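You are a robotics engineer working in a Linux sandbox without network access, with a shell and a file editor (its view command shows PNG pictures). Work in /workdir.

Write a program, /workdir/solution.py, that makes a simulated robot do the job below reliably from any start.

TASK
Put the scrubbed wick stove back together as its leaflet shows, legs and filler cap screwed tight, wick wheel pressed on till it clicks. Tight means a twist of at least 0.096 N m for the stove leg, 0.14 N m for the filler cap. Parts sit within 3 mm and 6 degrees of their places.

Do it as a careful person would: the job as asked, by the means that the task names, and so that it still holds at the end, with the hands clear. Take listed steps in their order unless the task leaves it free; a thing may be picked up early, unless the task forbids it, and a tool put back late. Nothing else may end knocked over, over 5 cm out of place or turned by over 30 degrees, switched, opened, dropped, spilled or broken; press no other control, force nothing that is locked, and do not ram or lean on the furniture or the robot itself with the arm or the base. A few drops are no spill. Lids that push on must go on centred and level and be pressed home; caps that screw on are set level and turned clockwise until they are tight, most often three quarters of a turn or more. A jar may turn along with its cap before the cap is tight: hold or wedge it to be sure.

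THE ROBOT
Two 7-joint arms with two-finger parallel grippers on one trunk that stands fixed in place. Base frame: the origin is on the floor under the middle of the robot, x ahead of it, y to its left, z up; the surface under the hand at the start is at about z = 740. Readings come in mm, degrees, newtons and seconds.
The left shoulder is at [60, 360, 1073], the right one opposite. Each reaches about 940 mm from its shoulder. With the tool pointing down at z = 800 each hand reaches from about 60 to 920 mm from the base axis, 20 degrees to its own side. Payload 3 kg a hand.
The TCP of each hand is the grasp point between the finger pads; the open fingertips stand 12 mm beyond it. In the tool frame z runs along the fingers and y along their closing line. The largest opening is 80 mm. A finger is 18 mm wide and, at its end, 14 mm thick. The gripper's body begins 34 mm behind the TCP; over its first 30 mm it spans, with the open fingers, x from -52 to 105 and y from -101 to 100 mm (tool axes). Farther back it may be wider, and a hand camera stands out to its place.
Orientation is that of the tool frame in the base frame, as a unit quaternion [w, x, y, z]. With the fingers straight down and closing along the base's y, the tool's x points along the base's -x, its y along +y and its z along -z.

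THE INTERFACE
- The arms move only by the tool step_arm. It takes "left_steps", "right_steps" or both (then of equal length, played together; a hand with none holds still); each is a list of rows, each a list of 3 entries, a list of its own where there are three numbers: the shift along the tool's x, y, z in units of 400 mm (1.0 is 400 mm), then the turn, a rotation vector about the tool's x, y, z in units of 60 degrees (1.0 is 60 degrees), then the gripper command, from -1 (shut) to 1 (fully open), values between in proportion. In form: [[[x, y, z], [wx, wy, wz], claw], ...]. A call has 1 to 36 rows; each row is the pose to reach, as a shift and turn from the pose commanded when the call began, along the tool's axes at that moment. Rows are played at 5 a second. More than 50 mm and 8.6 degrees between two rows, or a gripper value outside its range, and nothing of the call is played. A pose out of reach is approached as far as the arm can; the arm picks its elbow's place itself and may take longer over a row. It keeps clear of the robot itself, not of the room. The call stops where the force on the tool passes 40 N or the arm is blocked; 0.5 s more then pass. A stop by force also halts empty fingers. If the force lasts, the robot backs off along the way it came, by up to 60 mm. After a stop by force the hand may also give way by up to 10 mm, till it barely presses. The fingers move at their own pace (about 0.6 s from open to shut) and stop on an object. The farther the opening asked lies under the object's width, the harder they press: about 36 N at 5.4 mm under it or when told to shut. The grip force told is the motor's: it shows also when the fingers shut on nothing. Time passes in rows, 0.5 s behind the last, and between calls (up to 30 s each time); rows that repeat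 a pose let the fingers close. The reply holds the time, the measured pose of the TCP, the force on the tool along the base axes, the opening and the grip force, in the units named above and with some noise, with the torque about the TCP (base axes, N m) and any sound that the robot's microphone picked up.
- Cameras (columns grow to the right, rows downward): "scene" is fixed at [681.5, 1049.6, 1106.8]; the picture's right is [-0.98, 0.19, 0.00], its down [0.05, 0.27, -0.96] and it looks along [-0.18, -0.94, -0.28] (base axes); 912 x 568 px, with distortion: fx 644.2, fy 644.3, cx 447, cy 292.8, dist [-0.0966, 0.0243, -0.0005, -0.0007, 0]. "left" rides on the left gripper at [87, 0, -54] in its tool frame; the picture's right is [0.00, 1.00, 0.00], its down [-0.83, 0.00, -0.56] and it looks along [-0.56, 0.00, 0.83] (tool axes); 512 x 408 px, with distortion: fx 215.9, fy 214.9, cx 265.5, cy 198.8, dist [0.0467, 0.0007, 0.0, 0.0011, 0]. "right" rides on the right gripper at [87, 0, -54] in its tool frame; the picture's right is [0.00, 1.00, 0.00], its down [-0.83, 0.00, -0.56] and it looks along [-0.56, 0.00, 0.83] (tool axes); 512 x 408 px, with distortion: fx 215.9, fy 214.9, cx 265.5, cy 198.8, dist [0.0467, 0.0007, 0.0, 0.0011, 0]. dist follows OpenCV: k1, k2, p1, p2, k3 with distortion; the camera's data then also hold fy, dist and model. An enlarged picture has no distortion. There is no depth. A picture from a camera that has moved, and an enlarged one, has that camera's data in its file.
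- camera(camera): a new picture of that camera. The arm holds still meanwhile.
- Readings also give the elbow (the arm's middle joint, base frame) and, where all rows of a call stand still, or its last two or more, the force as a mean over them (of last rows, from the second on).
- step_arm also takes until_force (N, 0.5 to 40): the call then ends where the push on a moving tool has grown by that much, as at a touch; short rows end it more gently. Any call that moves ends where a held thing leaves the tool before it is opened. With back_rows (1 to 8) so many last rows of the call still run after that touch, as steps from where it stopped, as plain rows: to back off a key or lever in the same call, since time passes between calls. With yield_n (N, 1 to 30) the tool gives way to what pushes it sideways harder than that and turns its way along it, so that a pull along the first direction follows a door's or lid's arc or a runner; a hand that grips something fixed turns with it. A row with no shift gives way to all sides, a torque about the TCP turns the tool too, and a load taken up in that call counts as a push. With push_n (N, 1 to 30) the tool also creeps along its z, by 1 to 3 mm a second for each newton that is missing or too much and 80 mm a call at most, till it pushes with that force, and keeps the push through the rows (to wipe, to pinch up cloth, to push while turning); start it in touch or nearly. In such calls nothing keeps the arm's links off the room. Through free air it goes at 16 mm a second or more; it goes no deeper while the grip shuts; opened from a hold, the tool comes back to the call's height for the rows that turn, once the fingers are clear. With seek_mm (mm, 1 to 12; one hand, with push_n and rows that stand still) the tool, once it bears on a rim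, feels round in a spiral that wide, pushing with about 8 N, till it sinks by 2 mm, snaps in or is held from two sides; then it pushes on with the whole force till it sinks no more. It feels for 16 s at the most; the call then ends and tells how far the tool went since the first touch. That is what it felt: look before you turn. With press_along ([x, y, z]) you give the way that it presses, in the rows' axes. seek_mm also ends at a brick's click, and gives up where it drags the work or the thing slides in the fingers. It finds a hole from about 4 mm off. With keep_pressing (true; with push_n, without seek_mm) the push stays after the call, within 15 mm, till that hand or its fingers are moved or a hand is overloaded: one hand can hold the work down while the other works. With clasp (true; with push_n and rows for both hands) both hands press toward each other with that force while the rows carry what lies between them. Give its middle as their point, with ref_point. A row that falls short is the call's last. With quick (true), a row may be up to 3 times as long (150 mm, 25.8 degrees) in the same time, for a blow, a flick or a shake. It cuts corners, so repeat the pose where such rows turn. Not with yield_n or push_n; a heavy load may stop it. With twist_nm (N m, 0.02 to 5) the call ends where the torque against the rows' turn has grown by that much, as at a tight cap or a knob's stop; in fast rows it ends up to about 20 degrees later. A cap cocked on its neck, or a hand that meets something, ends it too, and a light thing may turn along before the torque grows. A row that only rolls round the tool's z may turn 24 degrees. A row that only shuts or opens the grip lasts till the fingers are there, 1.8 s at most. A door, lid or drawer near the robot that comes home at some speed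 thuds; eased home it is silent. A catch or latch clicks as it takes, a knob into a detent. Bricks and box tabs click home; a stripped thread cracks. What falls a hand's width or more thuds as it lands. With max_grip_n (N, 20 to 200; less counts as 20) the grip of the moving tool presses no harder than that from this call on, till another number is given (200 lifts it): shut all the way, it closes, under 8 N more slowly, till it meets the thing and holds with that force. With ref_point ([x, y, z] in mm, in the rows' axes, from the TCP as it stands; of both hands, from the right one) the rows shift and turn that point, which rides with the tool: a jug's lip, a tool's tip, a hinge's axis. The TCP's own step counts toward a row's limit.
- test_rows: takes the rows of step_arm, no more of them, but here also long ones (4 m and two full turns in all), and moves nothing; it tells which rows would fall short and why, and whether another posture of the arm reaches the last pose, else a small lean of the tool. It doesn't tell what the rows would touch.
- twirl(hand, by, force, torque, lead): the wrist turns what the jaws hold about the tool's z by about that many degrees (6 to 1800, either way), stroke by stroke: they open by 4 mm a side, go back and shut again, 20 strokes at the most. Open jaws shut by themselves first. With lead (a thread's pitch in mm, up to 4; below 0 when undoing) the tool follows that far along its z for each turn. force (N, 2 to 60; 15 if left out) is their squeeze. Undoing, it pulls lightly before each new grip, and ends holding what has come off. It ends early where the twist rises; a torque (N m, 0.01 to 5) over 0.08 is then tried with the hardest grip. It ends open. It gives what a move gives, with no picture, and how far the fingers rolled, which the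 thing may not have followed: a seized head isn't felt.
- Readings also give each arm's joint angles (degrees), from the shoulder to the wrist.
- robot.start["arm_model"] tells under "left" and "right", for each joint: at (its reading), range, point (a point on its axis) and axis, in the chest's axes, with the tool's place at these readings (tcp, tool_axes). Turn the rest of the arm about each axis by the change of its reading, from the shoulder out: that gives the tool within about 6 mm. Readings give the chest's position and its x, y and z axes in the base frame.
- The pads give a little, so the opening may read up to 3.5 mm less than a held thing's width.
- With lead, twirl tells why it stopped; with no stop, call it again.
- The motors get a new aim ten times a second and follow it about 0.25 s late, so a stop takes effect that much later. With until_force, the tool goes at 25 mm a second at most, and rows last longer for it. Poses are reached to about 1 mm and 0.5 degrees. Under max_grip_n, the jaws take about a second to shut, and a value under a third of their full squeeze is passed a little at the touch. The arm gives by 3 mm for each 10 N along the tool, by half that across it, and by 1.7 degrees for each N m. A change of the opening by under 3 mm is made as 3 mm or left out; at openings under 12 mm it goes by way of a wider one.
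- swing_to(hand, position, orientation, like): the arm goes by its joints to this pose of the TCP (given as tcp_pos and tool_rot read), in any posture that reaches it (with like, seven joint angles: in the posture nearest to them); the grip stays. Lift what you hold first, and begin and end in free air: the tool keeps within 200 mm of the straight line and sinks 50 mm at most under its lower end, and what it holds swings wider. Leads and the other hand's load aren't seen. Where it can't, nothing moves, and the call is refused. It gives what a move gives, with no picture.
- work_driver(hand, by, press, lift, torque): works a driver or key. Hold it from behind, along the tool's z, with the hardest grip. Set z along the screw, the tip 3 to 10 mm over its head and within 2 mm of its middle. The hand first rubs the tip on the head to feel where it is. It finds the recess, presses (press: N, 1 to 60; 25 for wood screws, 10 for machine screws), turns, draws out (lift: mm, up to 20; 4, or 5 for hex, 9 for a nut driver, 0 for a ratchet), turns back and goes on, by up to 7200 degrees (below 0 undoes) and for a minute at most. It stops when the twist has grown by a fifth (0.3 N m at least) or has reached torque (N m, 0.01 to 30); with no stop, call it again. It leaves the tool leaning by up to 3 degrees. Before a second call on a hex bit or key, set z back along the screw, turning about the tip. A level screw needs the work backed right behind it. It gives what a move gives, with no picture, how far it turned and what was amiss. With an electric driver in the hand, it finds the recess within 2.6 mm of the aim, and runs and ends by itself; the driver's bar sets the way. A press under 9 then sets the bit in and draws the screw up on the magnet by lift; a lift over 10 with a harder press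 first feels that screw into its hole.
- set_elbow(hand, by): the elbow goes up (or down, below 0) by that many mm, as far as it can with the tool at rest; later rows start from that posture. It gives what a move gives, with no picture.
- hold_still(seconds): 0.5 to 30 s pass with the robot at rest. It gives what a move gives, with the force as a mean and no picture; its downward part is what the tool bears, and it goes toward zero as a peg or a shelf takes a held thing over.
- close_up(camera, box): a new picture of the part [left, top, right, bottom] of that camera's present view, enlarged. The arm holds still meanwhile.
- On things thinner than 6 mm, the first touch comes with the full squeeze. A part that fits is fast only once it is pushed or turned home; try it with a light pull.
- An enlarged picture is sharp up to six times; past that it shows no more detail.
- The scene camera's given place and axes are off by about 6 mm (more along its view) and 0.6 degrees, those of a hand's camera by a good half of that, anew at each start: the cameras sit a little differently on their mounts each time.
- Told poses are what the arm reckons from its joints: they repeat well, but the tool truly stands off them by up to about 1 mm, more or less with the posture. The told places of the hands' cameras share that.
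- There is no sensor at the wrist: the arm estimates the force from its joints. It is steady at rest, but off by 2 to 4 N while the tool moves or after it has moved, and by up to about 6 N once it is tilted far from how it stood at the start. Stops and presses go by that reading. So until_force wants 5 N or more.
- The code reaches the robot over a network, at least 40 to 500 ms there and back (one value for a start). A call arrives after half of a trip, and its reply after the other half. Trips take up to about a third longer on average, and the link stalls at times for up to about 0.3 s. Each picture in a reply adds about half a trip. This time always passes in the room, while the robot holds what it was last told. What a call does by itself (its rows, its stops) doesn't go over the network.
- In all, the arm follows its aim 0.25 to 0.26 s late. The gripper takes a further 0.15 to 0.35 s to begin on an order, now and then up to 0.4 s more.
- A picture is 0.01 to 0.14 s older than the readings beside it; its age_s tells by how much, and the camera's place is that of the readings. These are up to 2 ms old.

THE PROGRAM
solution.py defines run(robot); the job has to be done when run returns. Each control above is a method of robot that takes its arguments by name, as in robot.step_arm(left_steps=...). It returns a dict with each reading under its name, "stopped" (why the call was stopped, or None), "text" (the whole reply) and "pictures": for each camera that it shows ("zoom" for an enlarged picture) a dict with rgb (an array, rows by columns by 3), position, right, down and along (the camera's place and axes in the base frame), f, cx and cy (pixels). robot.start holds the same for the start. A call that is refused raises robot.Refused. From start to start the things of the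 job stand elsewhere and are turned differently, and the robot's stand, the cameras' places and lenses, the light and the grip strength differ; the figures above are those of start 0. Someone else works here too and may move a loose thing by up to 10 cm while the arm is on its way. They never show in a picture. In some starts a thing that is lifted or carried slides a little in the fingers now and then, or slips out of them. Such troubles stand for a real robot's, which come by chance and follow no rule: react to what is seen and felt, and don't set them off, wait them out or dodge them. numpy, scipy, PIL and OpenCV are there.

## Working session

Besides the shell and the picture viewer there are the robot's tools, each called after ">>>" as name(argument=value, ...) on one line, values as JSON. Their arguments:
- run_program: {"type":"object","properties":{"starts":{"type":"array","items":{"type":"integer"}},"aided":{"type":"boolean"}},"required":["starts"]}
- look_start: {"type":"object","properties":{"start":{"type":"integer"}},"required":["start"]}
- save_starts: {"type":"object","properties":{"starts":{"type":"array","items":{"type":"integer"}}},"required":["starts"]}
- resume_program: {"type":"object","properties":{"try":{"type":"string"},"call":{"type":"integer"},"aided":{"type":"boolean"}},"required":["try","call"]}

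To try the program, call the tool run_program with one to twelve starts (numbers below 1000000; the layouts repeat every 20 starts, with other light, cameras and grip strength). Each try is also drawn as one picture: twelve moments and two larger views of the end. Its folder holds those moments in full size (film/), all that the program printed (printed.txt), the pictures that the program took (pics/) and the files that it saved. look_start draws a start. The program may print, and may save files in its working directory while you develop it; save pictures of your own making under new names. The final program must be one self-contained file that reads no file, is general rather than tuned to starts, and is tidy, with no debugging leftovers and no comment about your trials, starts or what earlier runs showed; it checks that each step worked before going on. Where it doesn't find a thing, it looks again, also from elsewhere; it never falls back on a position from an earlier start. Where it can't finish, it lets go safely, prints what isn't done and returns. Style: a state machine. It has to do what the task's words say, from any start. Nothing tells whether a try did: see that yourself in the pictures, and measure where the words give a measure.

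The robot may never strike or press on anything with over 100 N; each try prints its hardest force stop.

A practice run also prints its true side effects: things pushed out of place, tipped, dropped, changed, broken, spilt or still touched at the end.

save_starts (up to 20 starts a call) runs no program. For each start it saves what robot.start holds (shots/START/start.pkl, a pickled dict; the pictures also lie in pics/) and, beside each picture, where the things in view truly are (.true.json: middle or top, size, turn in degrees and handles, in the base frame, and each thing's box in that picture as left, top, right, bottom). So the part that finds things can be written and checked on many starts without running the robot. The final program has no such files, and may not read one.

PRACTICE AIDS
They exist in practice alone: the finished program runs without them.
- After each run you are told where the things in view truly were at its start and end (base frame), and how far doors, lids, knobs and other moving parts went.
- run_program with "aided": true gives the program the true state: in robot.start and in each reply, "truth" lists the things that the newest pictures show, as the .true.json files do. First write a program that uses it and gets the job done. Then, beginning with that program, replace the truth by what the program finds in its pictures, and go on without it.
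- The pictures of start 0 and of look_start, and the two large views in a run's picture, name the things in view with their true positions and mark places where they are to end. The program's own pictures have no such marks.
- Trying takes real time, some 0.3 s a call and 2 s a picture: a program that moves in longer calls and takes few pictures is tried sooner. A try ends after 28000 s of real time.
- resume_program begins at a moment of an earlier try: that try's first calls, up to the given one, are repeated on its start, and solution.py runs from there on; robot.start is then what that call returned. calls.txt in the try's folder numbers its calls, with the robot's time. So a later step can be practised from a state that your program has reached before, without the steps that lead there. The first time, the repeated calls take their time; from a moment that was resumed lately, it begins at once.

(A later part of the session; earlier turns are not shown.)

```bash
cd /workdir; cat src/60_job.py
```

```text
# -------------------------------------------------------------------------------- state machine


class State(Enum):
    CALIBRATE = auto()
    SURVEY = auto()
    CHOOSE = auto()
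    LOCATE = auto()
    PLAN = auto()
    PICK = auto()
    CARRY = auto()
    SEAT = auto()
    FASTEN = auto()
    RELEASE = auto()
    VERIFY = auto()
    RECOVER = auto()
    FINISH = auto()
    DONE = auto()


FIRST_LOOKS = [(540, 30), (460, -120), (460, 200), (640, 0)]                    # in the base frame
CALIBRATION_VIEWS = [(0, 30, 310), (-70, 5, 280), (-110, 0, 200), (0, -15, 290), (60, 0, 200), (50, 15, 270)]
SURVEY_STATIONS = [(-80, 70), (-60, 240), (-80, 410), (-50, 530), (60, 380), (60, 190), (60, 10)]  # from the tank
SURVEY_SHIFTS = [(0, 0), (-35, -70), (45, -40), (-20, 30)]
PARKING_HEIGHT = 1280
FLOOR = 170             # above the mat, where the hand clears even a part that it doesn't know of
SEEN = 0.5              # the share of its edges that must show for a part to be where it is thought
MOST_TROUBLES = 12      # mishaps and detours for one part


class Assembly:
    """The state machine: each state is a method that returns the next one."""

    def __init__(self, robot):
        self.robot = robot
        self.arms = [Arm(robot, "left"), Arm(robot, "right")]
        self.todo = [replace(step, spots=list(step.spots)) for step in LEAFLET]
        self.tank = self.bench = self.site = self.thing = self.move = None
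        self.blocked = None         # the part that another is being moved away from
        self.views = []
        self.holding = False
        self.felt_home = False      # whether the part has clicked, or run down its whole thread
        self.surveys = self.troubles = self.attempts = 0

    def run(self, state=State.CALIBRATE):
        while state is not State.DONE:
            try:
                state = getattr(self, state.name.lower())()
            except (Trouble, self.robot.Refused) as trouble:
                print(f"{state.name.lower()}: {trouble}")
                self.troubles += 1
                state = State.RECOVER if self.troubles < MOST_TROUBLES + 3 else State.FINISH

    @property
    def step(self):
        return self.todo[0]

    # ----- moving about

    def park(self, arm):
        middle = 0 if self.tank is None else self.tank[1, 3]
        goal = hand_pose((450, middle + arm.sign * 420, PARKING_HEIGHT))
        if np.linalg.norm(goal - arm.tool) > 10:
            self.travel(arm, goal)
            arm.unwind()

    def use(self, arm):
        """Makes an arm the working one; the other gets out of its way."""
        self.park(self.arms[arm is self.arms[0]])
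        self.arm = arm

    def way(self, arm, start, goal, load=np.zeros((0, 3))):
        """The poses from over start to over goal; a load, which might slip, is carried low."""
        if not self.site:
            return [raised(T, max(TABLE_HEIGHT + 320 - T[2, 3], 0)) for T in (start, goal)]
        rows = [start] + arm.route([goal], 28.0 if len(load) else 38.0, start)
        floor = self.bench.level + (self.bench.unknown_height() + CLEARANCE if len(load) else FLOOR)
        return [raised(T, lift) for T, lift in zip(rows, self.site.lifts(arm, rows, load, floor))]

    def travel(self, arm, goal, load=np.zeros((0, 3))):
        """Up, across, and slowly down."""
        way = self.way(arm, arm.tool, goal, load)
        arm.go(*way, pace=30.0 if len(load) else 40.0)
        arm.lift_elbow()
        if way[-1][2, 3] > goal[2, 3] + 0.5:
            arm.creep(goal)

    def inspect(self, margin):
        """Two close views of the thing from different sides."""
        views, hull = [], apply(self.thing.pose, self.thing.shape.hull)
        for goal in self.site.viewpoints(self.arm, self.bench.level + FLOOR + 15):
            self.travel(self.arm, goal)
            views.append(self.arm.look(hull, margin))
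        return views

    def places(self, step):
        """The places of a step that are still free."""
        return [self.bench.tank.pose @ pose((*spot, step.height), EZ * step.yaw) for spot in step.spots]

    def nearest_place(self, T):
        return min(enumerate(self.places(self.step)), key=lambda entry: np.linalg.norm((entry[1] - T)[:2, 3]))

    def cut_off(self, thing):
        """Whether the stove will have grown into the way of both arms by the time that a part is due."""
        earlier = list(takewhile(lambda step: step.kind is not thing.kind, self.todo))
        kinds = [step.kind for step in earlier]
        future = [other for other in self.bench.things if other.seated or other.kind not in kinds]
        future += [Thing(step.kind, T) for step in earlier for T in self.places(step)]
        picks = Site(self.bench.holding(future), thing).picks(self.arms, UPRIGHT_PITCHES, anyhow=False)
        return not picks or picks[0][0] > AWKWARD + 1

    # ----- states

    def calibrate(self):
        """Finds the tank, and by it how each camera sits on its hand."""
        for arm in self.arms:
            self.use(arm)
            if arm.calibrated:
                continue
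            centre = self.first_look() if self.tank is None else apply(self.tank, EZ * TANK_TOP)
            views, poses = [], []
            for yaw, pitch, distance in CALIBRATION_VIEWS:
                goals = [arm.aimed(centre, distance, k * yaw * arm.sign, k * pitch) for k in (1, 0.8, 0.6, 0.4, 0)]
                arm.go(next((goal for goal, short in zip(goals, arm.chain.solve(goals)[1])
                             if short < 1 and arm.can_follow([goal])), goals[-1]))
                views.append(arm.look(centre + EZ * 10, 105))
                starts = poses[-1:] or [pose(centre - EZ * TANK_TOP, EZ * turn) for turn in range(0, 60, 8)]
                T, _ = max((slide(views[-1], TANK.shape, T, 24) for T in starts), key=lambda hit: hit[1])
                poses.append(fit(views[-1:], TANK.shape, T, (5, 5, 6, 0.4, 0.4, 4), 3))
                centre = apply(poses[-1], EZ * TANK_TOP)
            mount, tank = calibrate_mount(views, poses)
            if support(views, TANK.shape, tank) < 0.8:
                self.tank = None
                raise Trouble("the views of the tank don't agree")
            arm.mount, arm.calibrated, self.tank = mount, True, tank
        return State.SURVEY

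    def first_look(self):
        for x, y in FIRST_LOOKS:
            self.travel(self.arm, self.arm.drawn_in(hand_pose((x, y, 1200), 0, 12)))
            centre = rough_tank(self.arm.overview(), TABLE_HEIGHT + MAT_THICKNESS + TANK_TOP)
            if centre is not None:
                return centre
        raise Trouble("the tank is not to be seen")

    def survey(self):
        """Finds every loose thing; where some are missing or in doubt, it adds views from elsewhere."""
        views = []
        for _ in range(2):
            views += self.overviews(SURVEY_SHIFTS[self.surveys % len(SURVEY_SHIFTS)])
            self.surveys += 1
            bench = self.bench = self.bench or Bench(self.tank, views)
            loose = [thing for thing in bench.things if not thing.seated]
            bench.things = [thing for thing in bench.things if thing.seated]
            bench.track_stove(views, [], 110)
            for kind, count in STOCK.items():
                count -= sum(thing.kind is kind for thing in bench.things)
                spots = bench.spots(np.clip(kind.shape.radius / 6, 2.5, 4.5))
                hints = [thing.pose for thing in loose if thing.kind is kind]
                found = Search(views, kind, bench, bench.things).find(spots, count, hints)[:count] if count else []
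                bench.things += [thing for thing in found if thing.likeness > 0.35]
            self.site = Site(bench)
            if not bench.unaccounted():
                break
        return State.CHOOSE

    def overviews(self, shift):
        views = []
        for arm in sorted(self.arms, key=lambda arm: arm is not self.arm):
            self.use(arm)
            arm.aim_jaws(80)
            own = []
            for x, y in np.add(SURVEY_STATIONS, shift):
                level = hand_pose((0, 0, 0), 0, 8)
                eye = self.tank[:3, 3] + (x, np.maximum(arm.sign * y, -480), 400)
                self.travel(arm, arm.drawn_in(placed(level, eye - (level @ arm.mount)[:3, 3])))
                own.append(arm.overview())
            arm.white = white_of(own)
            for view in own:
                view.white = arm.white
            views += own
        return views

    def choose(self):
        """Takes the next part; those that lie go first, as a leaning hand needs room on the stove.

        Before the tall legs go on, parts that they would cut off are fetched nearer.
        """
        if not self.todo:
            return State.FINISH
        loose = [thing for thing in self.bench.things if thing.kind is self.step.kind and not thing.seated]
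        if self.step.kind is LEG and len(self.step.spots) == len(STUDS):
            later = [thing for thing in self.bench.things if thing.kind in [step.kind for step in self.todo[1:]]]
            loose = [thing for thing in later if thing.tries < 2 and self.cut_off(thing)] or loose
        if not loose:
            raise Trouble(f"no {self.step.kind.name} is to be seen")
        self.thing = min(loose, key=lambda thing: (thing.tries, thing.likeness < CLEAR, thing.tilt < 45, thing.middle[1]))
        self.thing.tries += 1
        self.use(self.arms[int(self.thing.middle[1] < self.bench.tank.pose[1, 3] - 30)])
        return State.LOCATE

    def locate(self):
        """Measures where the part is now."""
        thing = self.thing
        self.site = Site(self.bench, thing)
        self.arm.aim_jaws(80)
        self.views = self.inspect(25)
        search = Search(self.views, thing.kind, self.bench, self.bench.others(thing))
        best = search.settle(thing.pose)
        if best.likeness < SURE or best.tilt > 5:
            rivals = search.find(grid_over(thing.middle - 24, thing.middle + 24, 2), 1)
            best = search.polish(max([best] + rivals, key=lambda seen: seen.likeness))
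        if best.likeness < 0.4:
            raise Trouble(f"the {thing.kind.name} is not where it was")
        thing.pose, thing.likeness = best.pose, best.likeness
        thing.pose = self.bench.grounded(self.views, thing)
        return State.PLAN

    def plan(self):
        """Chooses arm, grasp and target: the part's place or, failing that, a rest for a better grasp."""
        step, thing, site = self.step, self.thing, self.site
        arms = sorted(self.arms, key=lambda arm: arm is not self.arm)
        blocked, self.blocked = self.blocked, None
        if self.troubles >= MOST_TROUBLES:
            return State.FINISH
        if thing.kind is not step.kind:
            rests = site.rests([90 * (thing.tilt > 45)], away_from=blocked) if blocked or self.cut_off(thing) else []
            self.move = self.first_in_reach(site.plans(arms, rests, PITCHES, False))
            return State.PICK if self.move else State.CHOOSE
        fellows = [other for other in self.bench.others(thing) if other.kind is thing.kind and not other.seated]
        spared = sum(other.tilt > 45 for other in fellows) if thing.tilt < 45 else 0
        homes = [raised(T @ spin(yaw), step.proud) for T in self.places(step)[:max(len(step.spots) - spared, 1)]
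                 for yaw in range(0, 360, step.kind.period or 10)]
        self.move = self.first_in_reach(site.plans(arms, homes, [0] if step.torque else UPRIGHT_PITCHES, True))
        if not self.move or self.move.cost > AWKWARD:
            if any(other.tries < min(thing.tries, 2) for other in fellows):
                return State.CHOOSE
            self.move = self.first_in_reach(site.uprighting(arms) + [self.move] * bool(self.move))
        if not self.move and thing.tilt > 45:
            self.move = self.first_in_reach(site.laying(arms, [] if step.torque else homes))
        if not self.move or (lean_of(self.move.grasp) > thing.tilt + 35 and self.troubles < 4):
            if obstacle := site.obstacle(arms):
                self.thing, self.blocked = obstacle, thing
                self.troubles += 1
                return State.LOCATE
        if not self.move:
            raise Trouble(f"no way to take the {thing.kind.name}")
        return State.PICK

    def first_in_reach(self, plans):
        """The cheapest plan whose whole way the arm can follow."""
        plans = sorted(plans, key=lambda plan: plan.cost)
        for _ in range(14):
            if not plans:
                break
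            plan = plans[0]
            self.use(plan.arm)
            there = self.way(plan.arm, plan.arm.tool, plan.grasp)
            onward = self.way(plan.arm, plan.grasp, plan.release, apply(plan.held, self.thing.shape.hull))
            if plan.arm.can_follow([*there, plan.grasp, *onward, plan.release]):
                return plan
            plans = [other for other in plans if not other.resembles(plan)]
        return None

    def pick(self):
        """Has a last look from just above the part, takes it and lifts it."""
        self.use(self.move.arm)
        self.felt_home = False
        arm, thing, move = self.arm, self.thing, self.move
        shape, others = thing.shape, self.bench.others(thing)
        hull = apply(thing.pose, shape.hull)
        arm.aim_jaws(move.opening)
        self.travel(arm, raised(move.grasp, hull[:, 2].max() + 28 - move.grasp[2, 3]))
        view, seen = arm.look(hull, 8), thing.pose
        if len(view.outline(shape, seen, others)[0]) > 0.3 * len(view.outline(shape, seen)[0]) + 20:
            seen = fit([view], shape, seen, (1.5, 1.5, 0, 0, 0, 0), 2.5, pose(thing.middle), others)
            if support([view], shape, seen, others, 0.8) < SEEN - 0.1:
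                raise Trouble(f"the {thing.kind.name} has moved")
        grasp = seen @ inverse(thing.pose) @ move.grasp
        thing.pose = seen
        arm.creep(placed(grasp, (*grasp[:2, 3], arm.tool[2, 3] - 8)))
        arm.creep(grasp)
        arm.creep(grasp)
        arm.set_jaws(0)
        if not -4 < arm.opening - move.width < 3:
            raise Trouble(f"the jaws shut to {arm.opening:.1f} mm on the {thing.kind.name}")
        move.held = placed(inverse(arm.tool) @ grasp @ move.held, apply(inverse(arm.tool) @ grasp, move.held[:3, 3]))
        move.held[1, 3] = (inverse(grasp) @ seen)[1, 3]
        if self.in_place():
            if self.step.clicks or self.step.torque and thing.tries < 2:
                move.target, arm.clicked = seen, False
                return State.FASTEN
            if self.step.torque:
                self.unscrew()
        if arm.feel(raised(arm.tool, 25), 18):
            raise Trouble(f"the {thing.kind.name} is stuck")
        self.holding, self.attempts = True, 0
        return State.CARRY

    def in_place(self):
        """Whether the part is on or about one of its places."""
        return np.linalg.norm((self.nearest_place(self.thing.pose)[1] - self.thing.pose)[:3, 3]) < 12

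    def unscrew(self):
        """Winds up the wrist, undoes the part by the length of its thread and takes hold of it again."""
        arm, left = self.arm, self.step.turn + 90
        arm.set_jaws(self.move.width + 8)
        arm.go(arm.tool @ spin(arm.joints[6] + 90))
        for _ in range(3):
            if left > 30 and arm.opening > self.move.width + 3:
                left -= arm.twirl(-left, 2 * self.step.torque, self.step.pitch)[0]
        arm.set_jaws(0)

    def load(self):
        return apply(self.move.held, self.thing.shape.surface[::7])

    def hover(self, margin, gap):
        """The tool pose at which the part hangs a gap above all that is within margin of its target."""
        return raised(self.move.release, gap + max(self.site.rise(self.load(), [self.move.release], margin), 0))

    def carry(self):
        """Brings the part over its target."""
        self.travel(self.arm, self.hover(20, 14), self.load())
        if not self.sight(25) and self.move.homeward:
            raise Trouble("the stove is not where it was")
        return State.SEAT

    def sight(self, reach=0):
        """Measures in one picture how the part sits in the hand and, if it shows, where the stove is."""
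        arm, thing, move = self.arm, self.thing, self.move
        shape, tank = thing.shape, self.bench.tank
        around = apply(move.target, circle(0, 0, 10, 45, 8))
        view = arm.look(np.vstack([apply(arm.tool @ move.held, shape.hull), around]), 6)
        held = measure_in_hand(view, thing.kind, move.held, move.grasp)
        if held is None:
            raise Trouble(f"the {thing.kind.name} does not show in the hand")
        move.held, thing.pose = held, view.tool @ held
        before = tank.pose
        shown = move.homeward and self.bench.track_stove([view], [thing], reach)
        if shown:
            move.target = tank.pose @ inverse(before) @ move.target
        if np.linalg.norm(tank.pose - before) > 3:
            self.site = Site(self.bench, thing)
        return shown

    def seat(self):
        """Lowers the part by feel; where it lands on a rim, the hand feels round for the way in."""
        arm, move = self.arm, self.move
        self.attempts += 1
        arm.creep(placed(move.release, (*move.release[:2, 3], self.hover(20, 14)[2, 3])))
        arm.creep(self.hover(6, 4))
        self.sight()
        arm.creep(self.hover(6, 3))
        fastened = self.move.homeward and (self.step.torque or self.step.clicks)
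        arm.clicked = False
        arm.feel(raised(move.release, -self.step.proud if fastened else 0), 7, pace=2.5)
        if self.move.homeward and self.height_left() > 2.5:
            arm.seek(4, 8)
        if self.height_left() < 2.5 or not self.move.homeward:
            return State.FASTEN if fastened else State.RELEASE
        if self.attempts >= 3:
            raise Trouble(f"the {self.thing.kind.name} does not go into its place")
        arm.go(raised(arm.tool, self.hover(20, 14)[2, 3] - arm.tool[2, 3]), pace=8)
        return State.CARRY

    def height_left(self):
        return (self.arm.tool @ self.move.held - self.move.target)[2, 3]

    def fasten(self):
        """Presses the part on till it clicks, or screws it on till it is tight."""
        arm, step = self.arm, self.step
        self.holding = False
        if step.torque:
            turn = 0
            for _ in range(4):
                rolled, tight = arm.twirl(1440, step.torque, step.pitch)
                turn += rolled
                if tight:
                    self.felt_home = turn > 0.8 * step.turn
                    return State.RELEASE
            raise Trouble(f"the {step.kind.name} does not get tight")
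        if not arm.clicked:
            arm.feel(raised(arm.tool, -20), 30, pace=1.0)
        self.let_go()
        if not arm.clicked:
            top = apply(self.nearest_place(self.move.target)[1], EZ * step.kind.shape.height)
            arm.creep(raised(arm.tool, 30))
            arm.aim_jaws(0)
            arm.go(hand_pose(top + EZ * 30, yaw_of(arm.tool)), pace=10)
            arm.feel(raised(arm.tool, -35), 34, pace=1.5)
        if not arm.clicked:
            raise Trouble(f"the {step.kind.name} did not click")
        self.felt_home = True
        return State.RELEASE

    def let_go(self):
        """Opens the jaws as far as there is room."""
        openings = self.move.width + np.array([12, 8, 5])
        self.arm.set_jaws(next((opening for opening in openings
                                if self.site.rise(finger_points(opening), [self.arm.tool], 1) < 0), openings[-1]))
        self.holding = False

    def release(self):
        """Lets go of the part and lifts the hand off."""
        self.thing.pose = self.move.target
        if self.holding:
            self.let_go()
        self.arm.creep(raised(self.arm.tool, 30))
        if self.move.homeward:
            return State.VERIFY
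        self.troubles += 1
        return State.LOCATE

    def verify(self):
        """Looks whether the part sits in its place; one that is off is taken again."""
        thing, step, others = self.thing, self.step, self.bench.others(self.thing)
        shape, period = thing.shape, thing.kind.period
        thing.pose = self.nearest_place(thing.pose)[1]
        self.views = self.inspect(40)
        self.bench.track_stove(self.views, [thing], 25)
        for view in self.views:
            self.bench.anchor(view, [thing])
        index, place = self.nearest_place(thing.pose)
        options = []
        for lift, lean, trust in ((0, 0, 1), (0, 3, 0.88), (5, 3, 0.88), (10, 3, 0.88)):
            T = fit(self.views, shape, raised(place, lift), (3, 3, 3, lean, lean, 3 * bool(period)), 3, screens=others)
            options.append((trust * support(self.views, shape, T, others, 0.8), T))
        share, thing.pose = max(options, key=lambda option: option[0])
        if self.felt_home:
            thing.pose = place
        elif share < SEEN:
            raise Trouble(f"the {thing.kind.name} does not show in its place")
        off = apply(inverse(place), thing.middle) - shape.middle
        gap = max(np.linalg.norm(off[:2]), off[2])
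        angle = max(thing.tilt, abs(heading((inverse(place) @ thing.pose)[:3, 0])) * bool(period))
        if gap > min(2.2 + 0.3 * thing.tries, 3) or angle > 5:
            print(f"the {thing.kind.name} is {gap:.1f} mm and {angle:.0f} degrees off")
            thing.tries += 1
            self.troubles += 1
            return State.PLAN
        thing.pose = place @ pose(off * (0.5, 0.5, 0))
        thing.seated, self.troubles = True, 0
        self.site = Site(self.bench)
        del step.spots[index]
        if not step.spots:
            del self.todo[0]
        return State.CHOOSE

    def recover(self):
        """Gets the hand clear; a part that it still holds goes back to where it was, or straight down."""
        arm, move = self.arm, self.move
        if self.holding and arm.opening > max(move.width - 4, 0.4 * move.width):
            if move.target is not move.origin:
                move.target, move.homeward = move.origin, False
                return State.CARRY
            arm.feel(raised(arm.tool, TABLE_HEIGHT - apply(arm.tool, self.load())[:, 2].min()), 7, pace=2.5)
        self.holding = False
        arm.set_jaws(arm.opening + 6)
        if arm.tool[2, 3] < TABLE_HEIGHT + 300:
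            arm.feel(raised(arm.tool, 60), 25)
        if self.troubles >= MOST_TROUBLES:
            return State.FINISH
        return State.SURVEY if all(arm.calibrated for arm in self.arms) else State.CALIBRATE

    def finish(self):
        """Tells what is left undone and takes both hands away."""
        for step in self.todo:
            print(f"not done: {len(step.spots)} x {step.kind.name}")
        for arm in sorted(self.arms, key=lambda arm: arm is not self.arm):
            with suppress(Trouble, self.robot.Refused):
                self.park(arm)
        return State.DONE


def run(robot):
    Assembly(robot).run()
```

```bash
cd /workdir; cat src/10_geometry.py src/20_parts.py
```

```text
"""Reassembles a wick stove in the order of its leaflet.

Each hand camera is calibrated on the tank.  A state machine then takes the parts one by one:
find, pick, measure in the hand, seat, fasten, verify.  All parts are bodies of revolution, so one
model (a few tubes and their edges) serves for finding, measuring and collision checks.
Units are mm, degrees and newtons; poses are 4 x 4 matrices in the base frame.
"""
import re
from contextlib import suppress
from copy import copy
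from dataclasses import dataclass, field, replace
from enum import Enum, auto
from functools import lru_cache
from itertools import product, takewhile

import cv2
import numpy as np
from numpy.linalg import inv as inverse
from scipy import ndimage
from scipy.spatial.transform import Rotation

# ------------------------------------------------------------------------------------- geometry

EX, EY, EZ = np.eye(3)


def unit(v):
    return np.asarray(v, float) / (np.linalg.norm(v) + 1e-12)


def pose(shift=(0, 0, 0), turn=(0, 0, 0)):
    """Pose from a position and a rotation vector."""
    T = np.eye(4)
    T[:3, :3] = cv2.Rodrigues(np.radians(np.asarray(turn, float)))[0]
    T[:3, 3] = shift
    return T


def spin(angle):
    return pose(turn=EZ * angle)


def apply(T, points):
    return np.asarray(points, float) @ T[:3, :3].T + T[:3, 3]


def turn_of(T):
    return Rotation.from_matrix(T[:3, :3]).as_rotvec(degrees=True)


def raised(T, height):
    return pose(EZ * height) @ T


def placed(T, position):
    out = T.copy()
    out[:3, 3] = position
    return out


def turned(T, turn, about):
    """T turned by a rotation vector of the base frame about a point."""
    return pose(about, turn) @ pose(-np.asarray(about, float)) @ T


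def swing(a, b):
    """The shortest rotation vector that takes direction a to direction b."""
    normal = np.cross(a, b)
    if np.linalg.norm(normal) < 1e-6:
        normal = np.cross(a, EX if abs(a[0]) < 0.9 else EY)
    return unit(normal) * angle_between(a, b)


def angle_between(a, b):
    return float(np.degrees(np.arccos(np.clip(unit(a) @ unit(b), -1, 1))))


def heading(v):
    return float(np.degrees(np.arctan2(v[1], v[0])))


def wrap(angle, period=360):
    return (angle + period / 2) % period - period / 2


def polar(radius, angle):
    return radius * np.cos(np.radians(angle)), radius * np.sin(np.radians(angle))


def hand_pose(position, yaw=0.0, pitch=0.0):
    """Fingers down and camera toward the robot, then pitched (above 0 lifts the camera) and yawed."""
    return pose(position, EZ * yaw) @ pose(turn=EY * (180 + pitch))


def lean_of(T):
    """By how much the fingers of a hand at T are off the vertical."""
    return np.degrees(np.arccos(np.clip(-T[..., 2, 2], -1, 1)))


def yaw_of(T):
    """The yaw of a hand's pose, whichever way it leans."""
    return np.degrees(np.arctan2(-T[..., 1, 0] - T[..., 0, 1], T[..., 1, 1] - T[..., 0, 0]))


# ---------------------------------------------------------------------------------------- parts


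def circle(x, y, z, radius, count):
    angles = np.arange(count) * 360 / count
    return np.column_stack([*polar(radius, angles), 0 * angles]) + (x, y, z)


@dataclass(eq=False)
class Shape:
    """A body in its own frame: origin in the middle of its foot, z along its axis."""
    tubes: list                                 # solid: x, y, bottom, top, inner and outer radius
    rings: list                                 # circular edges: x, y, z, radius
    bevels: list = field(default_factory=list)  # circles that show only in the outline: z, radius
    walls: list = field(default_factory=list)   # cylinder outlines: bottom, top, radius (and x, y)
    lines: list = field(default_factory=list)   # straight edges: two end points
    paint: list = field(default_factory=list)   # circles that show its colour: z, radius

    def __post_init__(self):
        self.tubes = np.array(self.tubes, float)
        self.height = self.tubes[:, 3].max()
        self.radius = (np.hypot(self.tubes[:, 0], self.tubes[:, 1]) + self.tubes[:, 5]).max()
        self.middle = EZ * self.height / 2
        points, tangents = [], []
        for x, y, z, r in [(0, 0, *bevel) for bevel in self.bevels] + self.rings:
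            spokes = circle(0, 0, 0, 1, int(np.clip(2 * r + 20, 24, 120)))
            points.append(r * spokes + (x, y, z))
            tangents.append(np.cross(EZ, spokes))
        for a, b in self.lines:
            points.append(np.linspace(a, b, 10))
            tangents.append(np.tile(unit(np.subtract(b, a)), (10, 1)))
        self.points, self.tangents = np.vstack(points), np.vstack(tangents)
        self.soft = slice(sum(map(len, points[:len(self.bevels)])))
        self.painted = np.vstack([np.zeros((0, 3))] + [circle(0, 0, z, r, int(min(1 + 1.5 * r, 10))) for z, r in self.paint])
        self.halo = circle(*self.middle, self.radius + 6, 16)
        self.hull = np.vstack([circle(x, y, z, outer, 16 if outer > 5 else 1)
                               for x, y, z0, z1, _, outer in self.tubes for z in (z0, z1)])
        self.surface = np.vstack([circle(x, y, z, r, int(9 * r) + 1) for x, y, z0, z1, inner, outer in self.tubes
                                  for r, z in self.section(z0, z1, inner, outer)])

    @staticmethod
    def section(z0, z1, inner, outer):
        """Radii and heights, under a millimetre apart, round the section of a tube."""
        radii, heights = (np.linspace(a, b, int((b - a) / 0.7) + 2) for a, b in ((inner, outer), (z0, z1)))
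        return [*product(radii, (z0, z1)), *product([outer], heights)]

    def edges(self, eye):
        """Points and tangents of the edges that can be seen from eye."""
        points, tangents = [self.points], [self.tangents]
        for z0, z1, r, *centre in self.walls:
            centre = np.array(centre or (0, 0))
            reach = np.linalg.norm(eye[:2] - centre)
            if reach > r * 1.05:
                z = np.linspace(z0, z1, int(np.clip((z1 - z0) / 2, 6, 20)))
                for side in (-1, 1):
                    x, y = centre + polar(r, heading(eye[:2] - centre) + side * np.degrees(np.arccos(r / reach)))
                    points.append(np.stack([x + 0 * z, y + 0 * z, z], 1))
                    tangents.append(np.tile(EZ, (len(z), 1)))
        points, tangents = np.vstack(points), np.vstack(tangents)
        seen = ~self.hides(points, eye)
        if self.bevels:
            seen[self.soft] = self.beside(points[self.soft], eye)
        return points[seen], tangents[seen]

    def beside(self, points, eye):
        """Whether each point is seen neither behind nor in front of the body."""
        return ~self.hides(2 * points - eye, eye)

    def hides(self, points, eye, skin=0.3):
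        """Whether the body lies between each point and eye."""
        x, y, z0, z1, inner, outer = self.tubes.T[:, :, None]
        dx, dy, dz = (eye - points).T
        dz = np.where(abs(dz) < 1e-6, 1e-6, dz)
        px, py = points[:, 0] - x, points[:, 1] - y
        enter, leave = (z0 + skin - points[:, 2]) / dz, (z1 - skin - points[:, 2]) / dz
        t0, t1 = np.clip(np.minimum(enter, leave), 0, 1), np.clip(np.maximum(enter, leave), 0, 1)
        nearest = np.clip(-(px * dx + py * dy) / (dx * dx + dy * dy + 1e-9), t0, t1)
        r0, r1, least = (np.hypot(px + t * dx, py + t * dy) for t in (t0, t1, nearest))
        meets_wall = (np.maximum(r0, r1) > inner + skin) | (inner == 0)
        return ((t1 > t0) & (least < outer - skin) & meets_wall).any(0)


def sleeve_shape(inner, outer, height):
    return Shape(tubes=[(0, 0, 0, height, inner, outer)],
                 rings=[(0, 0, z, r) for z in (0, height) for r in (inner, outer)],
                 walls=[(2, height - 2, outer)], paint=[(height * k, inner) for k in (0.25, 0.7)])


@dataclass
class Grip:
    """How the pads take a part: across its axis or, with an offset, across its wall or along a rib."""
    width: float
    band: tuple                 # the heights between which the pads may press
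    tips: tuple                 # heights to try for the fingertips
    offset: float = 0
    angles: range = range(0, 360, 10)   # of the hand about the part's axis


@dataclass(eq=False)
class Kind:
    """What is known of a sort of part."""
    name: str
    tint: str
    shape: Shape
    grip: Grip = None
    tilts: tuple = (0,)         # how it may rest, in degrees from upright, the usual ways first
    steady: float = 0           # the tilt from which it falls back upright
    period: float = 0           # the yaw after which it looks the same; 0 if it is round
    wick: float = 0             # the height at which it is white; 0 if it has no wick
    spare_grip: Grip = None     # for when it has fallen over


TABLE_HEIGHT = 740.0
MAT_THICKNESS = 10.0
TANK_TOP = 52.0
TANK_SHOULDER = [(TANK_TOP, 101.8), (45.4, 104.3), (32, 105.2)]
WICK_TUBES = [polar(37, angle) for angle in (210, 150, 330, 30, 270, 90)]     # the handiest for a leaning hand last
STUDS = [polar(90, 120 * k) for k in range(3)]
NECK = polar(83, 180)
SPINDLE = polar(84, -60)

TANK = Kind("tank", "green", Shape(
    tubes=[(0, 0, 0, z, 0, r) for z, r in TANK_SHOULDER] + [(*NECK, TANK_TOP, 66, 8.5, 11)]
    + [(*SPINDLE, TANK_TOP, 56, 0, 6.5), (*SPINDLE, TANK_TOP, 66, 0, 2.95)]
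    + [(*c, TANK_TOP, 72, 6.5, 9.15) for c in WICK_TUBES] + [(*c, TANK_TOP, 63, 0, 2.8) for c in STUDS],
    rings=[(*NECK, 66.1, 10.95), (*SPINDLE, 67, 1.95)] + [(*c, 72, 9.15) for c in WICK_TUBES]
    + [(*c, 62.9, 2.2) for c in STUDS], bevels=TANK_SHOULDER,
    walls=[(57, 64.5, 2.95, *SPINDLE)] + [(54, 62, 2.8, *c) for c in STUDS]))
SOCKET = Kind("socket on the mat", "grey", Shape(
    tubes=[(0, 0, 0, 10, 7, 10)], rings=[(0, 0, 10, 7), (0, 0, 10, 10)], paint=[(6, 3)]))

STRAINER = Kind("fuel strainer", "blue", Shape(
    tubes=[(0, 0, 0, 11.6, 0, 7.4), (0, 0, 11.6, 22.3, 6.7, 10.73)],
    rings=[(0, 0, 22.3, 6.7), (0, 0, 21.5, 10.7), (0, 0, 11.6, 10.7), (0, 0, 0.3, 7)],
    walls=[(12, 21, 10.73), (1, 11, 7.4)], paint=[(4, 0), (8, 0), (17, 8)]),
    Grip(21.5, (11.6, 22.3), (12.5,)), tilts=(0, 73, 20, 95, 180), steady=15)
WHEEL = Kind("wick wheel", "glossy", Shape(
    tubes=[(0, 0, 0, 4.2, 0, 6.9), (0, 0, 4.2, 4.9, 0, 12), (0, 0, 4.9, 17, 0, 12.7), (0, 0, 17, 19.1, 0, 11.15)],
    rings=[(0, 0, 0, 3.3), (0, 0, 0, 6.9), (0, 0, 19.1, 11.15)], bevels=[(4.2, 12), (4.9, 12.7), (17, 12.7)],
    walls=[(5.4, 16.5, 12.7), (0.5, 3.7, 6.9)], paint=[(2, 0), (7, 10), (16, 10)]),
    Grip(25.6, (5, 17), (1, 5)), tilts=(0, 90, 30, 60, 155, 180), steady=15)
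CAP = Kind("filler cap", "red", Shape(
    tubes=[(0, 0, 0, 3, 11.7, 15.55), (0, 0, 3, 23, 0, 15.55), (0, 0, 23, 24, 0, 14.7)],
    rings=[(0, 0, 24, 14.7), (0, 0, 0, 15.85), (0, 0, 1.2, 11.8)], walls=[(2, 22, 15.7)], paint=[(4, 12), (20, 12)]),
    Grip(31.4, (0, 23), (7,)), tilts=(0, 25, 90, 180), steady=30)
HOLDER = Kind("wick holder", "brass", Shape(
    tubes=[(0, 0, 0, 2.5, 0, 4.6), (0, 0, 2.5, 33.4, 0, 6), (0, 0, 33.4, 39, 0, 4.5), (0, 0, 39, 40, 0, 3.4)],
    rings=[(0, 0, 39, 4.5), (0, 0, 34, 4.5)], bevels=[(0, 4.6), (2.5, 6), (33.4, 6)],
    walls=[(3, 33, 6), (35, 38.5, 4.5)], paint=[(z, 3.3) for z in (8, 15, 22)]),
    Grip(12, (2.5, 33.4), (10, 17, 20, 25)), tilts=(90, 0, 75, 105), wick=37.5)
TROUGH = Kind("wick trough", "steel", Shape(
    tubes=[(0, 0, 0, 4.3, 19, 64.2), (0, 0, 0, 12.5, 51.6, 53.4), (0, 0, 0, 14, 19, 24.3),
           (0, 0, 0, 24.4, 18.9, 21.9)],
    rings=[(0, 0, 4.3, 64.2), (0, 0, 12.5, 51.6), (0, 0, 12.5, 53.4), (0, 0, 24.4, 18.9), (0, 0, 24.4, 21.9)]
    + [(*c, 4.4, 6.9) for c in WICK_TUBES], paint=[(4.3, 47), (4.3, 60)]),
    Grip(48.6, (4.3, 20), (7,)), tilts=(0, 8, 20, 32, 45), period=60)
LEG = Kind("leg", "steel", Shape(
    tubes=[(0, 0, 0, 94, 0, 8), (0, 0, 94, 135, 0, 8.9), (0, 0, 135, 142, 0, 3.95), (0, 0, 142, 146, 0, 2.6)],
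    rings=[(0, 0, 135, 8.2), (0, 0, 135, 3.95), (0, 0, 146, 2.5)], bevels=[(0, 8)],
    walls=[(3, 45, 8), (48, 88, 8), (97, 133, 8.9), (136, 141, 3.95)],
    paint=[(135, 6), (139, 1.5), (142, 1.5), (144, 1.5)] + [(z, 0) for z in range(5, 120, 6)]),
    Grip(17.9, (0, 135), (114,)), tilts=(0, 90, 80, 100, 68, 112))
NARROW_SLEEVE = Kind("narrow sleeve", "grey", sleeve_shape(26, 28.5, 70),
                     Grip(57, (0, 70), (54, 59)), tilts=(0, 18, 90, 35, 70), steady=20,
                     spare_grip=Grip(3.4, (0, 70), (), offset=27))
WIDE_SLEEVE = Kind("wide sleeve", "grey", sleeve_shape(46.5, 49, 72),
                   Grip(3.4, (0, 72), (57, 61), offset=47.3), tilts=(0, 10, 22, 35, 90), steady=20)
JACKET = Kind("jacket", "green", sleeve_shape(56.4, 58.9, 96.3),
              Grip(3.2, (0, 96), (79, 84), offset=57.3), tilts=(0, 8, 20, 32, 90), steady=20)
SPREADER = Kind("flame spreader", "brass", Shape(
    tubes=[(0, 0, 0, 7.6, 0, 24), (0, 0, 7.6, 10, 0, 31), (0, 0, 10, 25, 0, 7)],
    rings=[(0, 0, 7.6, 31), (0, 0, 10, 31), (0, 0, 25, 6.3)], walls=[(11, 24, 7)], paint=[(10, 14), (10, 27)]),
    Grip(14, (10, 25), (12.5,)), tilts=(0, 20, 148, 40), steady=62, spare_grip=Grip(62, (6, 12), ()))
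PLATE = Kind("top plate", "black", Shape(
    tubes=[(0, 0, 0, 2.7, 61.25, 106.8), (0, 0, 0, 14.6, 104.3, 106.8), (0, 0, 0, 7, 61.25, 64)],
    rings=[(0, 0, z, 106.8) for z in (0, 14.6)] + [(0, 0, z, 61.25) for z in (0, 7)]
    + [(*c, 2.7, 4.9) for c in STUDS], paint=[(3, 67), (3, 100)]),
    Grip(46.2, (0, 12), (1,), offset=83.7), tilts=(0, 5, 15, 27, 40), period=120)
STAND = Kind("pot stand", "black", Shape(
    tubes=[(0, 0, 0, 14.6, 68, 74.5)]
    + [(*polar(r, 60 * k), 14.6, 32, 0, 3.2) for k in range(6) for r in np.linspace(43.5, 87.5, 9)],
    rings=[(0, 0, z, r) for z in (0, 14.6) for r in (68, 74.5)],
    lines=[apply(spin(60 * k), [(40, y, 32), (90, y, 32)]) for k in range(6) for y in (-3, 3)], paint=[(8, 71)]),
    Grip(50.4, (27, 32), (16,), offset=65.5, angles=range(30, 360, 60)), tilts=(0, 7, 18, 30, 42), period=60)

# What lies about at first, in the order of the search: large things, which may hide others, come first.
STOCK = {PLATE: 1, JACKET: 1, STAND: 1, TROUGH: 1, WIDE_SLEEVE: 1, NARROW_SLEEVE: 1, SPREADER: 1,
         CAP: 1, STRAINER: 1, LEG: 3, WHEEL: 1, HOLDER: 6, SOCKET: 6}


@dataclass
class Step:
    """One step of the leaflet; places are in the tank's frame."""
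    kind: Kind
    height: float               # of the part's foot when it is home
    spots: list = field(default_factory=lambda: [(0, 0)])
    yaw: float = 0
    proud: float = 0.5          # how far above its home the part is fastened or let go
    torque: float = 0           # N m to screw it on with
    pitch: float = 0            # of its thread
    turn: float = 0             # the degrees that its thread is long
    clicks: bool = False


LEAFLET = [
    Step(STRAINER, 55, [NECK]),
    Step(WHEEL, 56, [SPINDLE], proud=2, clicks=True),
    Step(CAP, 57, [NECK], proud=4, torque=0.2, pitch=2, turn=690),
    Step(HOLDER, 52, WICK_TUBES, proud=5),
    Step(TROUGH, 72),
    Step(LEG, 52, STUDS, proud=6.5, torque=0.14, pitch=1, turn=1400),
    Step(NARROW_SLEEVE, 76.3),
    Step(WIDE_SLEEVE, 76.3),
    Step(JACKET, 76.3),
    Step(SPREADER, 138.7),
    Step(PLATE, 187.2),
    Step(STAND, 189.9, yaw=30, proud=1),
]


@dataclass(eq=False)
class Thing:
    kind: Kind
    pose: np.ndarray
    likeness: float = 0.0       # how well the pictures confirmed it
    seated: bool = False
    tries: int = 0

    @property
    def shape(self):
        return self.kind.shape

    @property
    def middle(self):
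        return apply(self.pose, self.shape.middle)

    @property
    def tilt(self):
        return angle_between(self.pose[:3, 2], EZ)
```

```bash
cd /workdir; cat src/30_vision.py
```

```text
# --------------------------------------------------------------------------------------- vision


# Ranges of log(red / blue), log(green^2 / (red * blue)) and brightness, with the mat taken as white.
TINTS = {"blue": ((-9, -0.5), (-0.4, 0.4), (0.1, 9)), "red": ((0.5, 9), (-9, -0.4), (0.15, 9)),
         "brass": ((0.3, 9), (0.17, 9), (0.25, 9)), "green": ((-9, 0.25), (0.25, 9), (0.05, 9)),
         "black": ((-0.4, 0.4), (-0.3, 0.25), (0, 0.42)), "steel": ((-0.35, -0.06), (-0.2, 0.1), (0.5, 9)),
         "grey": ((-0.05, 0.25), (-0.1, 0.12), (0.1, 0.68)), "white": ((-0.08, 0.14), (-0.1, 0.12), (0.6, 9)),
         "wick": ((-0.15, 0.22), (-0.15, 0.2), (0.45, 9)), "glossy": ((-0.4, 0.4), (-0.3, 0.25), (-9, 0.42))}
MISTAKEN = {"black": ["grey"], "grey": ["black", "glossy"], "glossy": ["black", "grey", "steel"]}


def disc(radius):
    return cv2.getStructuringElement(cv2.MORPH_ELLIPSE, (2 * radius + 1,) * 2)


class View:
    """A picture without distortion, and the pose of the hand that took it."""

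    def __init__(self, picture, tool, mount, opening, white):
        self.rgb = picture["rgb"]
        self.smooth = cv2.GaussianBlur(self.rgb.astype(np.float32), (0, 0), 0.8)
        self.focal, self.centre = picture["f"], np.array([picture["cx"], picture["cy"]])
        self.tool, self.mount, self.opening, self.white = tool, mount, opening, white
        self.masks = {}

    @property
    def camera(self):
        return self.tool @ self.mount

    @property
    def eye(self):
        return self.camera[:3, 3]

    def project(self, points):
        q = apply(inverse(self.camera), points)
        return self.focal * q[..., :2] / np.maximum(q[..., 2:], 1) + self.centre

    def ray(self, pixel):
        return unit(self.camera[:3, :3] @ np.append((np.asarray(pixel) - self.centre) / self.focal, 1))

    def on_plane(self, pixel, z):
        ray = self.ray(pixel)
        return self.eye + ray * (z - self.eye[2]) / ray[2]

    def pixels_per_mm(self, point):
        return self.focal / max(apply(inverse(self.camera), point)[2], 1)

    def inside(self, pixels, margin=3):
        size = np.array(self.rgb.shape[1::-1])
        within = (pixels >= margin) & (pixels <= size - 1 - margin)
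        return within[..., 0] & within[..., 1]

    def outline(self, shape, T, screens=()):
        """Visible edge points of a shape at T: in its own frame, in pixels, and their normals."""
        own, tangents = shape.edges(apply(inverse(T), self.eye))
        points = apply(T, own)
        pixels = self.project(points)
        along = self.project(points + 0.1 * tangents @ T[:3, :3].T) - pixels
        normals = along[:, ::-1] * (1, -1) / (np.linalg.norm(along, axis=1, keepdims=True) + 1e-9)
        seen = self.inside(pixels) & ~behind_fingers(self, points)
        seen[seen] = ~screened(points[seen], self.eye, screens)
        return own[seen], pixels[seen], normals[seen]

    def dotted(self):
        """Where the picture is thick with dark dots, as on the pierced sleeves."""
        radius = int(np.clip(2.2 * self.pixels_per_mm(self.on_plane(self.centre, TABLE_HEIGHT + 50)), 2, 12))
        grey, slant = self.smooth.mean(2) + 4, np.eye(2 * radius + 1, dtype=np.uint8)
        strokes = [slant, slant[::-1].copy(), slant.max(0, keepdims=True), slant.max(1, keepdims=True)]
        dots = grey < 0.94 * np.min([cv2.morphologyEx(grey, cv2.MORPH_CLOSE, stroke) for stroke in strokes], 0)
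        patches = cv2.morphologyEx(dots.astype(np.uint8), cv2.MORPH_CLOSE, disc(2 * radius))
        return cv2.morphologyEx(patches, cv2.MORPH_OPEN, disc(radius))

    def mask(self, tint):
        if tint not in self.masks:
            balanced = self.smooth / self.white
            balanced = balanced / np.percentile(balanced.max(2), 80) + 0.025
            red, green, blue = np.moveaxis(balanced, 2, 0)
            traits = [np.log(red / blue), np.log(green ** 2 / (red * blue)), balanced.max(2)]
            if tint == "brass":     # shaded wood leans the same way, but less and over wide areas
                traits[1] -= np.clip(ndimage.grey_opening(cv2.blur(traits[1], (5, 5)), 15), 0, 0.35)
            if tint == "glossy":    # black with bluish highlights
                traits[2] -= 3 * np.clip(-traits[0] - 0.02, 0, 0.1)
            inside = [(low <= trait) & (trait <= high) for trait, (low, high) in zip(traits, TINTS[tint])]
            self.masks[tint] = np.all(inside, 0) | (self.dotted() if tint == "grey" else False)
        return np.float32(self.masks[tint])

    def unclaimed(self, tint, things):
        """The mask of a tint, without the pixels that known things of a like tint cover."""
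        mask = self.mask(tint)
        for thing in things:
            if thing.kind.tint in [tint, *MISTAKEN.get(tint, [])]:
                pixels = self.project(apply(thing.pose, thing.shape.surface))
                free = np.ones_like(mask)
                columns, rows = np.round(pixels[self.inside(pixels, 0)]).astype(int).T
                free[rows, columns] = 0
                mask *= cv2.erode(free, np.ones((2 * int(min(self.pixels_per_mm(thing.middle), 12)) + 3,) * 2))
        return mask

    def sample(self, image, pixels):
        """The image's values at an array of pixels of any shape."""
        flat = pixels.reshape(-1, 2).astype(np.float32)
        rows = np.pad(flat, ((0, 256 - len(flat) % 256), (0, 0))).reshape(-1, 256, 2)
        values = cv2.remap(image, rows, None, cv2.INTER_LINEAR, borderMode=cv2.BORDER_REPLICATE)
        return values.reshape(-1, *image.shape[2:])[:len(flat)].reshape(pixels.shape[:-1] + image.shape[2:])


def screened(points, eye, screens):
    """Whether one of the things stands between each point and eye."""
    hidden = np.zeros(len(points), bool)
    rays = points - eye
    rays /= np.linalg.norm(rays, axis=1, keepdims=True)
    for thing in screens:
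        aside = np.linalg.norm(np.cross(rays, thing.middle - eye), axis=1)
        near = aside < np.hypot(thing.shape.radius, thing.shape.height / 2)
        if near.any():
            back = inverse(thing.pose)
            hidden[near] |= thing.shape.hides(apply(back, points[near]), apply(back, eye))
    return hidden


def white_of(views):
    """The colour of the mat, which is the palest large thing in the views."""
    colours = np.vstack([view.smooth.reshape(-1, 3) for view in views])
    paleness = colours.min(1)
    low, high = np.percentile(paleness, (72, 92))
    return np.median(colours[(low <= paleness) & (paleness <= high)], 0)


def finger_boxes(opening):
    """Opposite corners of the boxes that make up the two fingers, in the tool frame."""
    layers = [(9, 0, 14, -7, 12), (9.5, 6, 19, -13, -7), (10, 10, 23, -19, -13), (10.5, 11, 26, -34, -19)]
    return [((-half, min(ys), z0), (half, max(ys), z1))
            for half, inner, outer, z0, z1 in layers for side in (-1, 1)
            for ys in [(side * (opening / 2 + inner), side * (opening / 2 + outer))]]


def behind_fingers(view, points, margin=1.2):
    """Whether the fingers of the hand that took the view cover each point."""
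    boxes = np.array(finger_boxes(view.opening))
    eye = view.mount[:3, 3]
    rays = apply(inverse(view.tool), points) - eye
    rays = np.where(abs(rays) < 1e-6, 1e-6, rays)
    a, b = (boxes[:, :1] - margin - eye) / rays, (boxes[:, 1:] + margin - eye) / rays
    enter, leave = np.minimum(a, b).max(2), np.maximum(a, b).min(2)
    return ((enter < leave) & (enter < 1.05)).any(0)


def match_edges(view, shape, T, reach, screens=()):
    """For each model edge point, the picture's edge within reach pixels along its normal."""
    own, pixels, normals = view.outline(shape, T, screens)
    if len(own) == 0:
        return own, pixels, normals, np.zeros(0), np.zeros(0)
    steps = np.arange(-reach - 1, reach + 1.01, 0.5)
    across = pixels[:, None] + normals[:, None] * steps[:, None]
    along = (normals[:, ::-1] * (-1, 1))[:, None]
    profile = sum(view.sample(view.smooth, across + k * along) for k in (-1.5, 0, 1.5)) / 3
    slope = np.linalg.norm(profile[:, 2:] - profile[:, :-2], axis=2)
    peak = (slope[:, 1:-1] >= slope[:, 2:]) & (slope[:, 1:-1] > slope[:, :-2])
    merit = peak * np.sqrt(slope[:, 1:-1]) * np.exp(-0.5 * (steps[2:-2] / (0.6 * reach)) ** 2)
    best, rows = merit.argmax(1) + 1, np.arange(len(own))
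    before, strength, after = slope[rows, best - 1], slope[rows, best], slope[rows, best + 1]
    fraction = np.clip(0.5 * (before - after) / np.minimum(before - 2 * strength + after, -1e-6), -0.5, 0.5)
    offset = steps[best + 1] + 0.5 * fraction
    return own, pixels + normals * offset[:, None], normals, offset, strength * (merit.max(1) > 0)


def edge_equations(view, T, match, tolerance):
    """Misses in pixels, their weights, the points, and how the misses grow as the points move."""
    own, found, normals, _, strength = match
    points = apply(T, own)
    q = apply(inverse(view.camera), points)
    miss = ((view.project(points) - found) * normals).sum(1)
    slope = np.column_stack([normals, -(normals * q[:, :2]).sum(1) / q[:, 2]]) * view.focal / q[:, 2:]
    weight = np.clip((strength - 1.5) / 5, 0, 1) / (1 + (miss / tolerance) ** 2)
    return miss, weight, points, slope @ view.camera[:3, :3].T


def twist_columns(points, slope, frame):
    """Derivatives of the misses by a shift along and a turn about the axes of a frame."""
    R = frame[:3, :3]
    return np.hstack([slope @ R, np.radians(np.cross(points - frame[:3, 3], slope) @ R)])


def fit(views, shape, T, spread, reach=3.0, frame=None, screens=()):
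    """Refines a pose on the edges in the views, from up to reach mm away.

    spread tells how far the pose may be off: along, then about the axes of the frame.
    """
    middle = apply(T, shape.middle)
    frame = placed(T, middle) if frame is None else frame
    prior = np.diag(1 / np.maximum(spread, 1e-3) ** 2)
    twist, start = np.zeros(6), T
    scale = [view.pixels_per_mm(middle) for view in views]
    for share in (1, 0.7, 0.5, 0.3, 0.15, 0):
        reaches = [np.clip(share * reach * s, 2, 30) for s in scale]
        matches = [match_edges(view, shape, T, r, screens) for view, r in zip(views, reaches)]
        for _ in range(3):
            H, g = prior.copy(), prior @ twist
            for view, match, r in zip(views, matches, reaches):
                miss, weight, points, slope = edge_equations(view, T, match, max(0.6, r / 4))
                J = twist_columns(points, slope, frame)
                H += 0.2 * (J.T * weight) @ J
                g += 0.2 * (J.T * weight) @ miss
            twist -= np.linalg.solve(H, g)
            T = frame @ pose(twist[:3], twist[3:]) @ inverse(frame) @ start
    return pose(T[:3, 3], turn_of(T))


def support(views, shape, T, screens=(), slack=0.5):
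    """The share of the shape's visible edges that the views confirm to within slack mm."""
    votes = []
    for view in views:
        pixels = max(1.3, slack * view.pixels_per_mm(apply(T, shape.middle)))
        *_, offset, strength = match_edges(view, shape, T, 2 * pixels, screens)
        votes += list(np.clip((strength - 1.5) / 3, 0, 1) * (abs(offset) < pixels))
    return np.mean(votes) if len(votes) >= 20 else 0.0


def measure_in_hand(view, kind, held, grasp):
    """The pose in the tool frame of a part that was last held so; None if it is gone.

    It may have slid downward, as the hand stands now or as it stood at the grasp.
    """
    twist = 1.5 if kind.period or kind.grip.offset else 0

    def attempt(start):
        T = fit([view], kind.shape, view.tool @ start, (1.0, 0.5, 0.8, 1.5, 1.5, twist), 2.5, view.tool)
        return support([view], kind.shape, T), inverse(view.tool) @ T

    share, best = attempt(held)
    if share < 0.8:
        slides = [pose(-T[2, :3] * (1, 0, 1) * slip) for T in (view.tool, grasp) for slip in (3, 6, 9, 12)]
        slid = max((attempt(T @ held) for T in slides), key=lambda result: result[0])
        if slid[0] > share + 0.12:
            share, best = slid
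    return best if share > 0.35 else None


def slide(view, shape, T, reach, screens=()):
    """The level shift of T, within reach mm, that lays its outline best on the picture's edges."""
    own, pixels, normals = view.outline(shape, T, screens)
    if len(own) < 20:
        return T, 0.0
    keep = slice(None, None, max(1, len(own) // 150))
    points, normals = apply(T, own[keep]), normals[keep]
    step = max(1.5 / view.pixels_per_mm(points.mean(0)), reach / 30)
    blurred = cv2.GaussianBlur(view.smooth, (0, 0), 0.5 * step * view.pixels_per_mm(points.mean(0)))
    line = np.arange(-reach, reach + step / 2, step)
    shifts = np.array([(x, y, 0) for x in line for y in line])
    pixels = view.project(points + shifts[:, None])
    contrast = np.linalg.norm(view.sample(blurred, pixels + normals) - view.sample(blurred, pixels - normals), axis=2)
    merit = (np.sqrt(np.minimum(contrast, 40)) * view.inside(pixels)).mean(1)
    return pose(shifts[merit.argmax()]) @ T, merit.max()


def calibrate_mount(views, poses):
    """The camera's mount and the tank's pose that reconcile the tank poses fitted view by view."""
    turn = max(range(0, 360, 60), key=lambda turn: sum(
        support([view], TANK.shape, T @ spin(turn), slack=1.5) for view, T in zip(views, poses)))
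    poses = [fit([view], TANK.shape, T @ spin(turn), (5, 5, 8, 0.5, 0.5, 2), 2) for view, T in zip(views, poses)]
    matches = [match_edges(view, TANK.shape, T, 2) for view, T in zip(views, poses)]
    tank = pose(poses[0][:3, 3], EZ * heading(poses[0][:3, 0]))
    mount, drift = views[0].mount, np.zeros(12)
    prior = np.diag(1 / np.array([50, 50, 50, 0.01, 0.01, 10, 4, 4, 4, 0.4, 0.4, 0.4]) ** 2)
    for tolerance in (30, 10, 3, 1, 0.6, 0.6):
        H, g = prior.copy(), prior @ drift
        for view, match in zip(views, matches):
            miss, weight, points, slope = edge_equations(view, tank, match, tolerance)
            J = np.hstack([twist_columns(points, slope, tank), -twist_columns(points, slope, view.camera)])
            H += 0.05 * (J.T * weight) @ J
            g += 0.05 * (J.T * weight) @ miss
        change = -np.linalg.solve(H, g)
        drift += change
        tank, mount = tank @ pose(change[:3], change[3:6]), mount @ pose(change[6:9], change[9:])
        for view in views:
            view.mount = mount
    return mount, tank


def plan_view(view, image, z, corner, size, step):
    """The image as it lies on the level plane at z: rows run along x, columns along y."""
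    x, y = np.meshgrid(*(corner[k] + step * np.arange(int(size[k] / step)) for k in (0, 1)), indexing="ij")
    pixels = view.project(np.stack([x, y, np.full(x.shape, z)], -1))
    return view.sample(image, pixels), view.inside(pixels, 1)


def rough_tank(view, z):
    """Middle of the largest green disc at height z, or None where there is none of the tank's size."""
    corner, step = view.eye[:2] - (400, 600), 3.0
    plan, seen = plan_view(view, view.smooth, z, corner, (900, 1200), step)
    green = (plan[..., 1] > 1.25 * plan[..., 0] + 3) & (plan[..., 1] > 1.1 * plan[..., 2]) & seen
    green = ndimage.binary_fill_holes(ndimage.binary_closing(green, iterations=3))
    depth = ndimage.distance_transform_edt(green) * step
    if depth.max() < 0.9 * TANK.shape.radius:
        return None
    return np.append(corner + step * np.array(np.unravel_index(depth.argmax(), depth.shape)), z)
```

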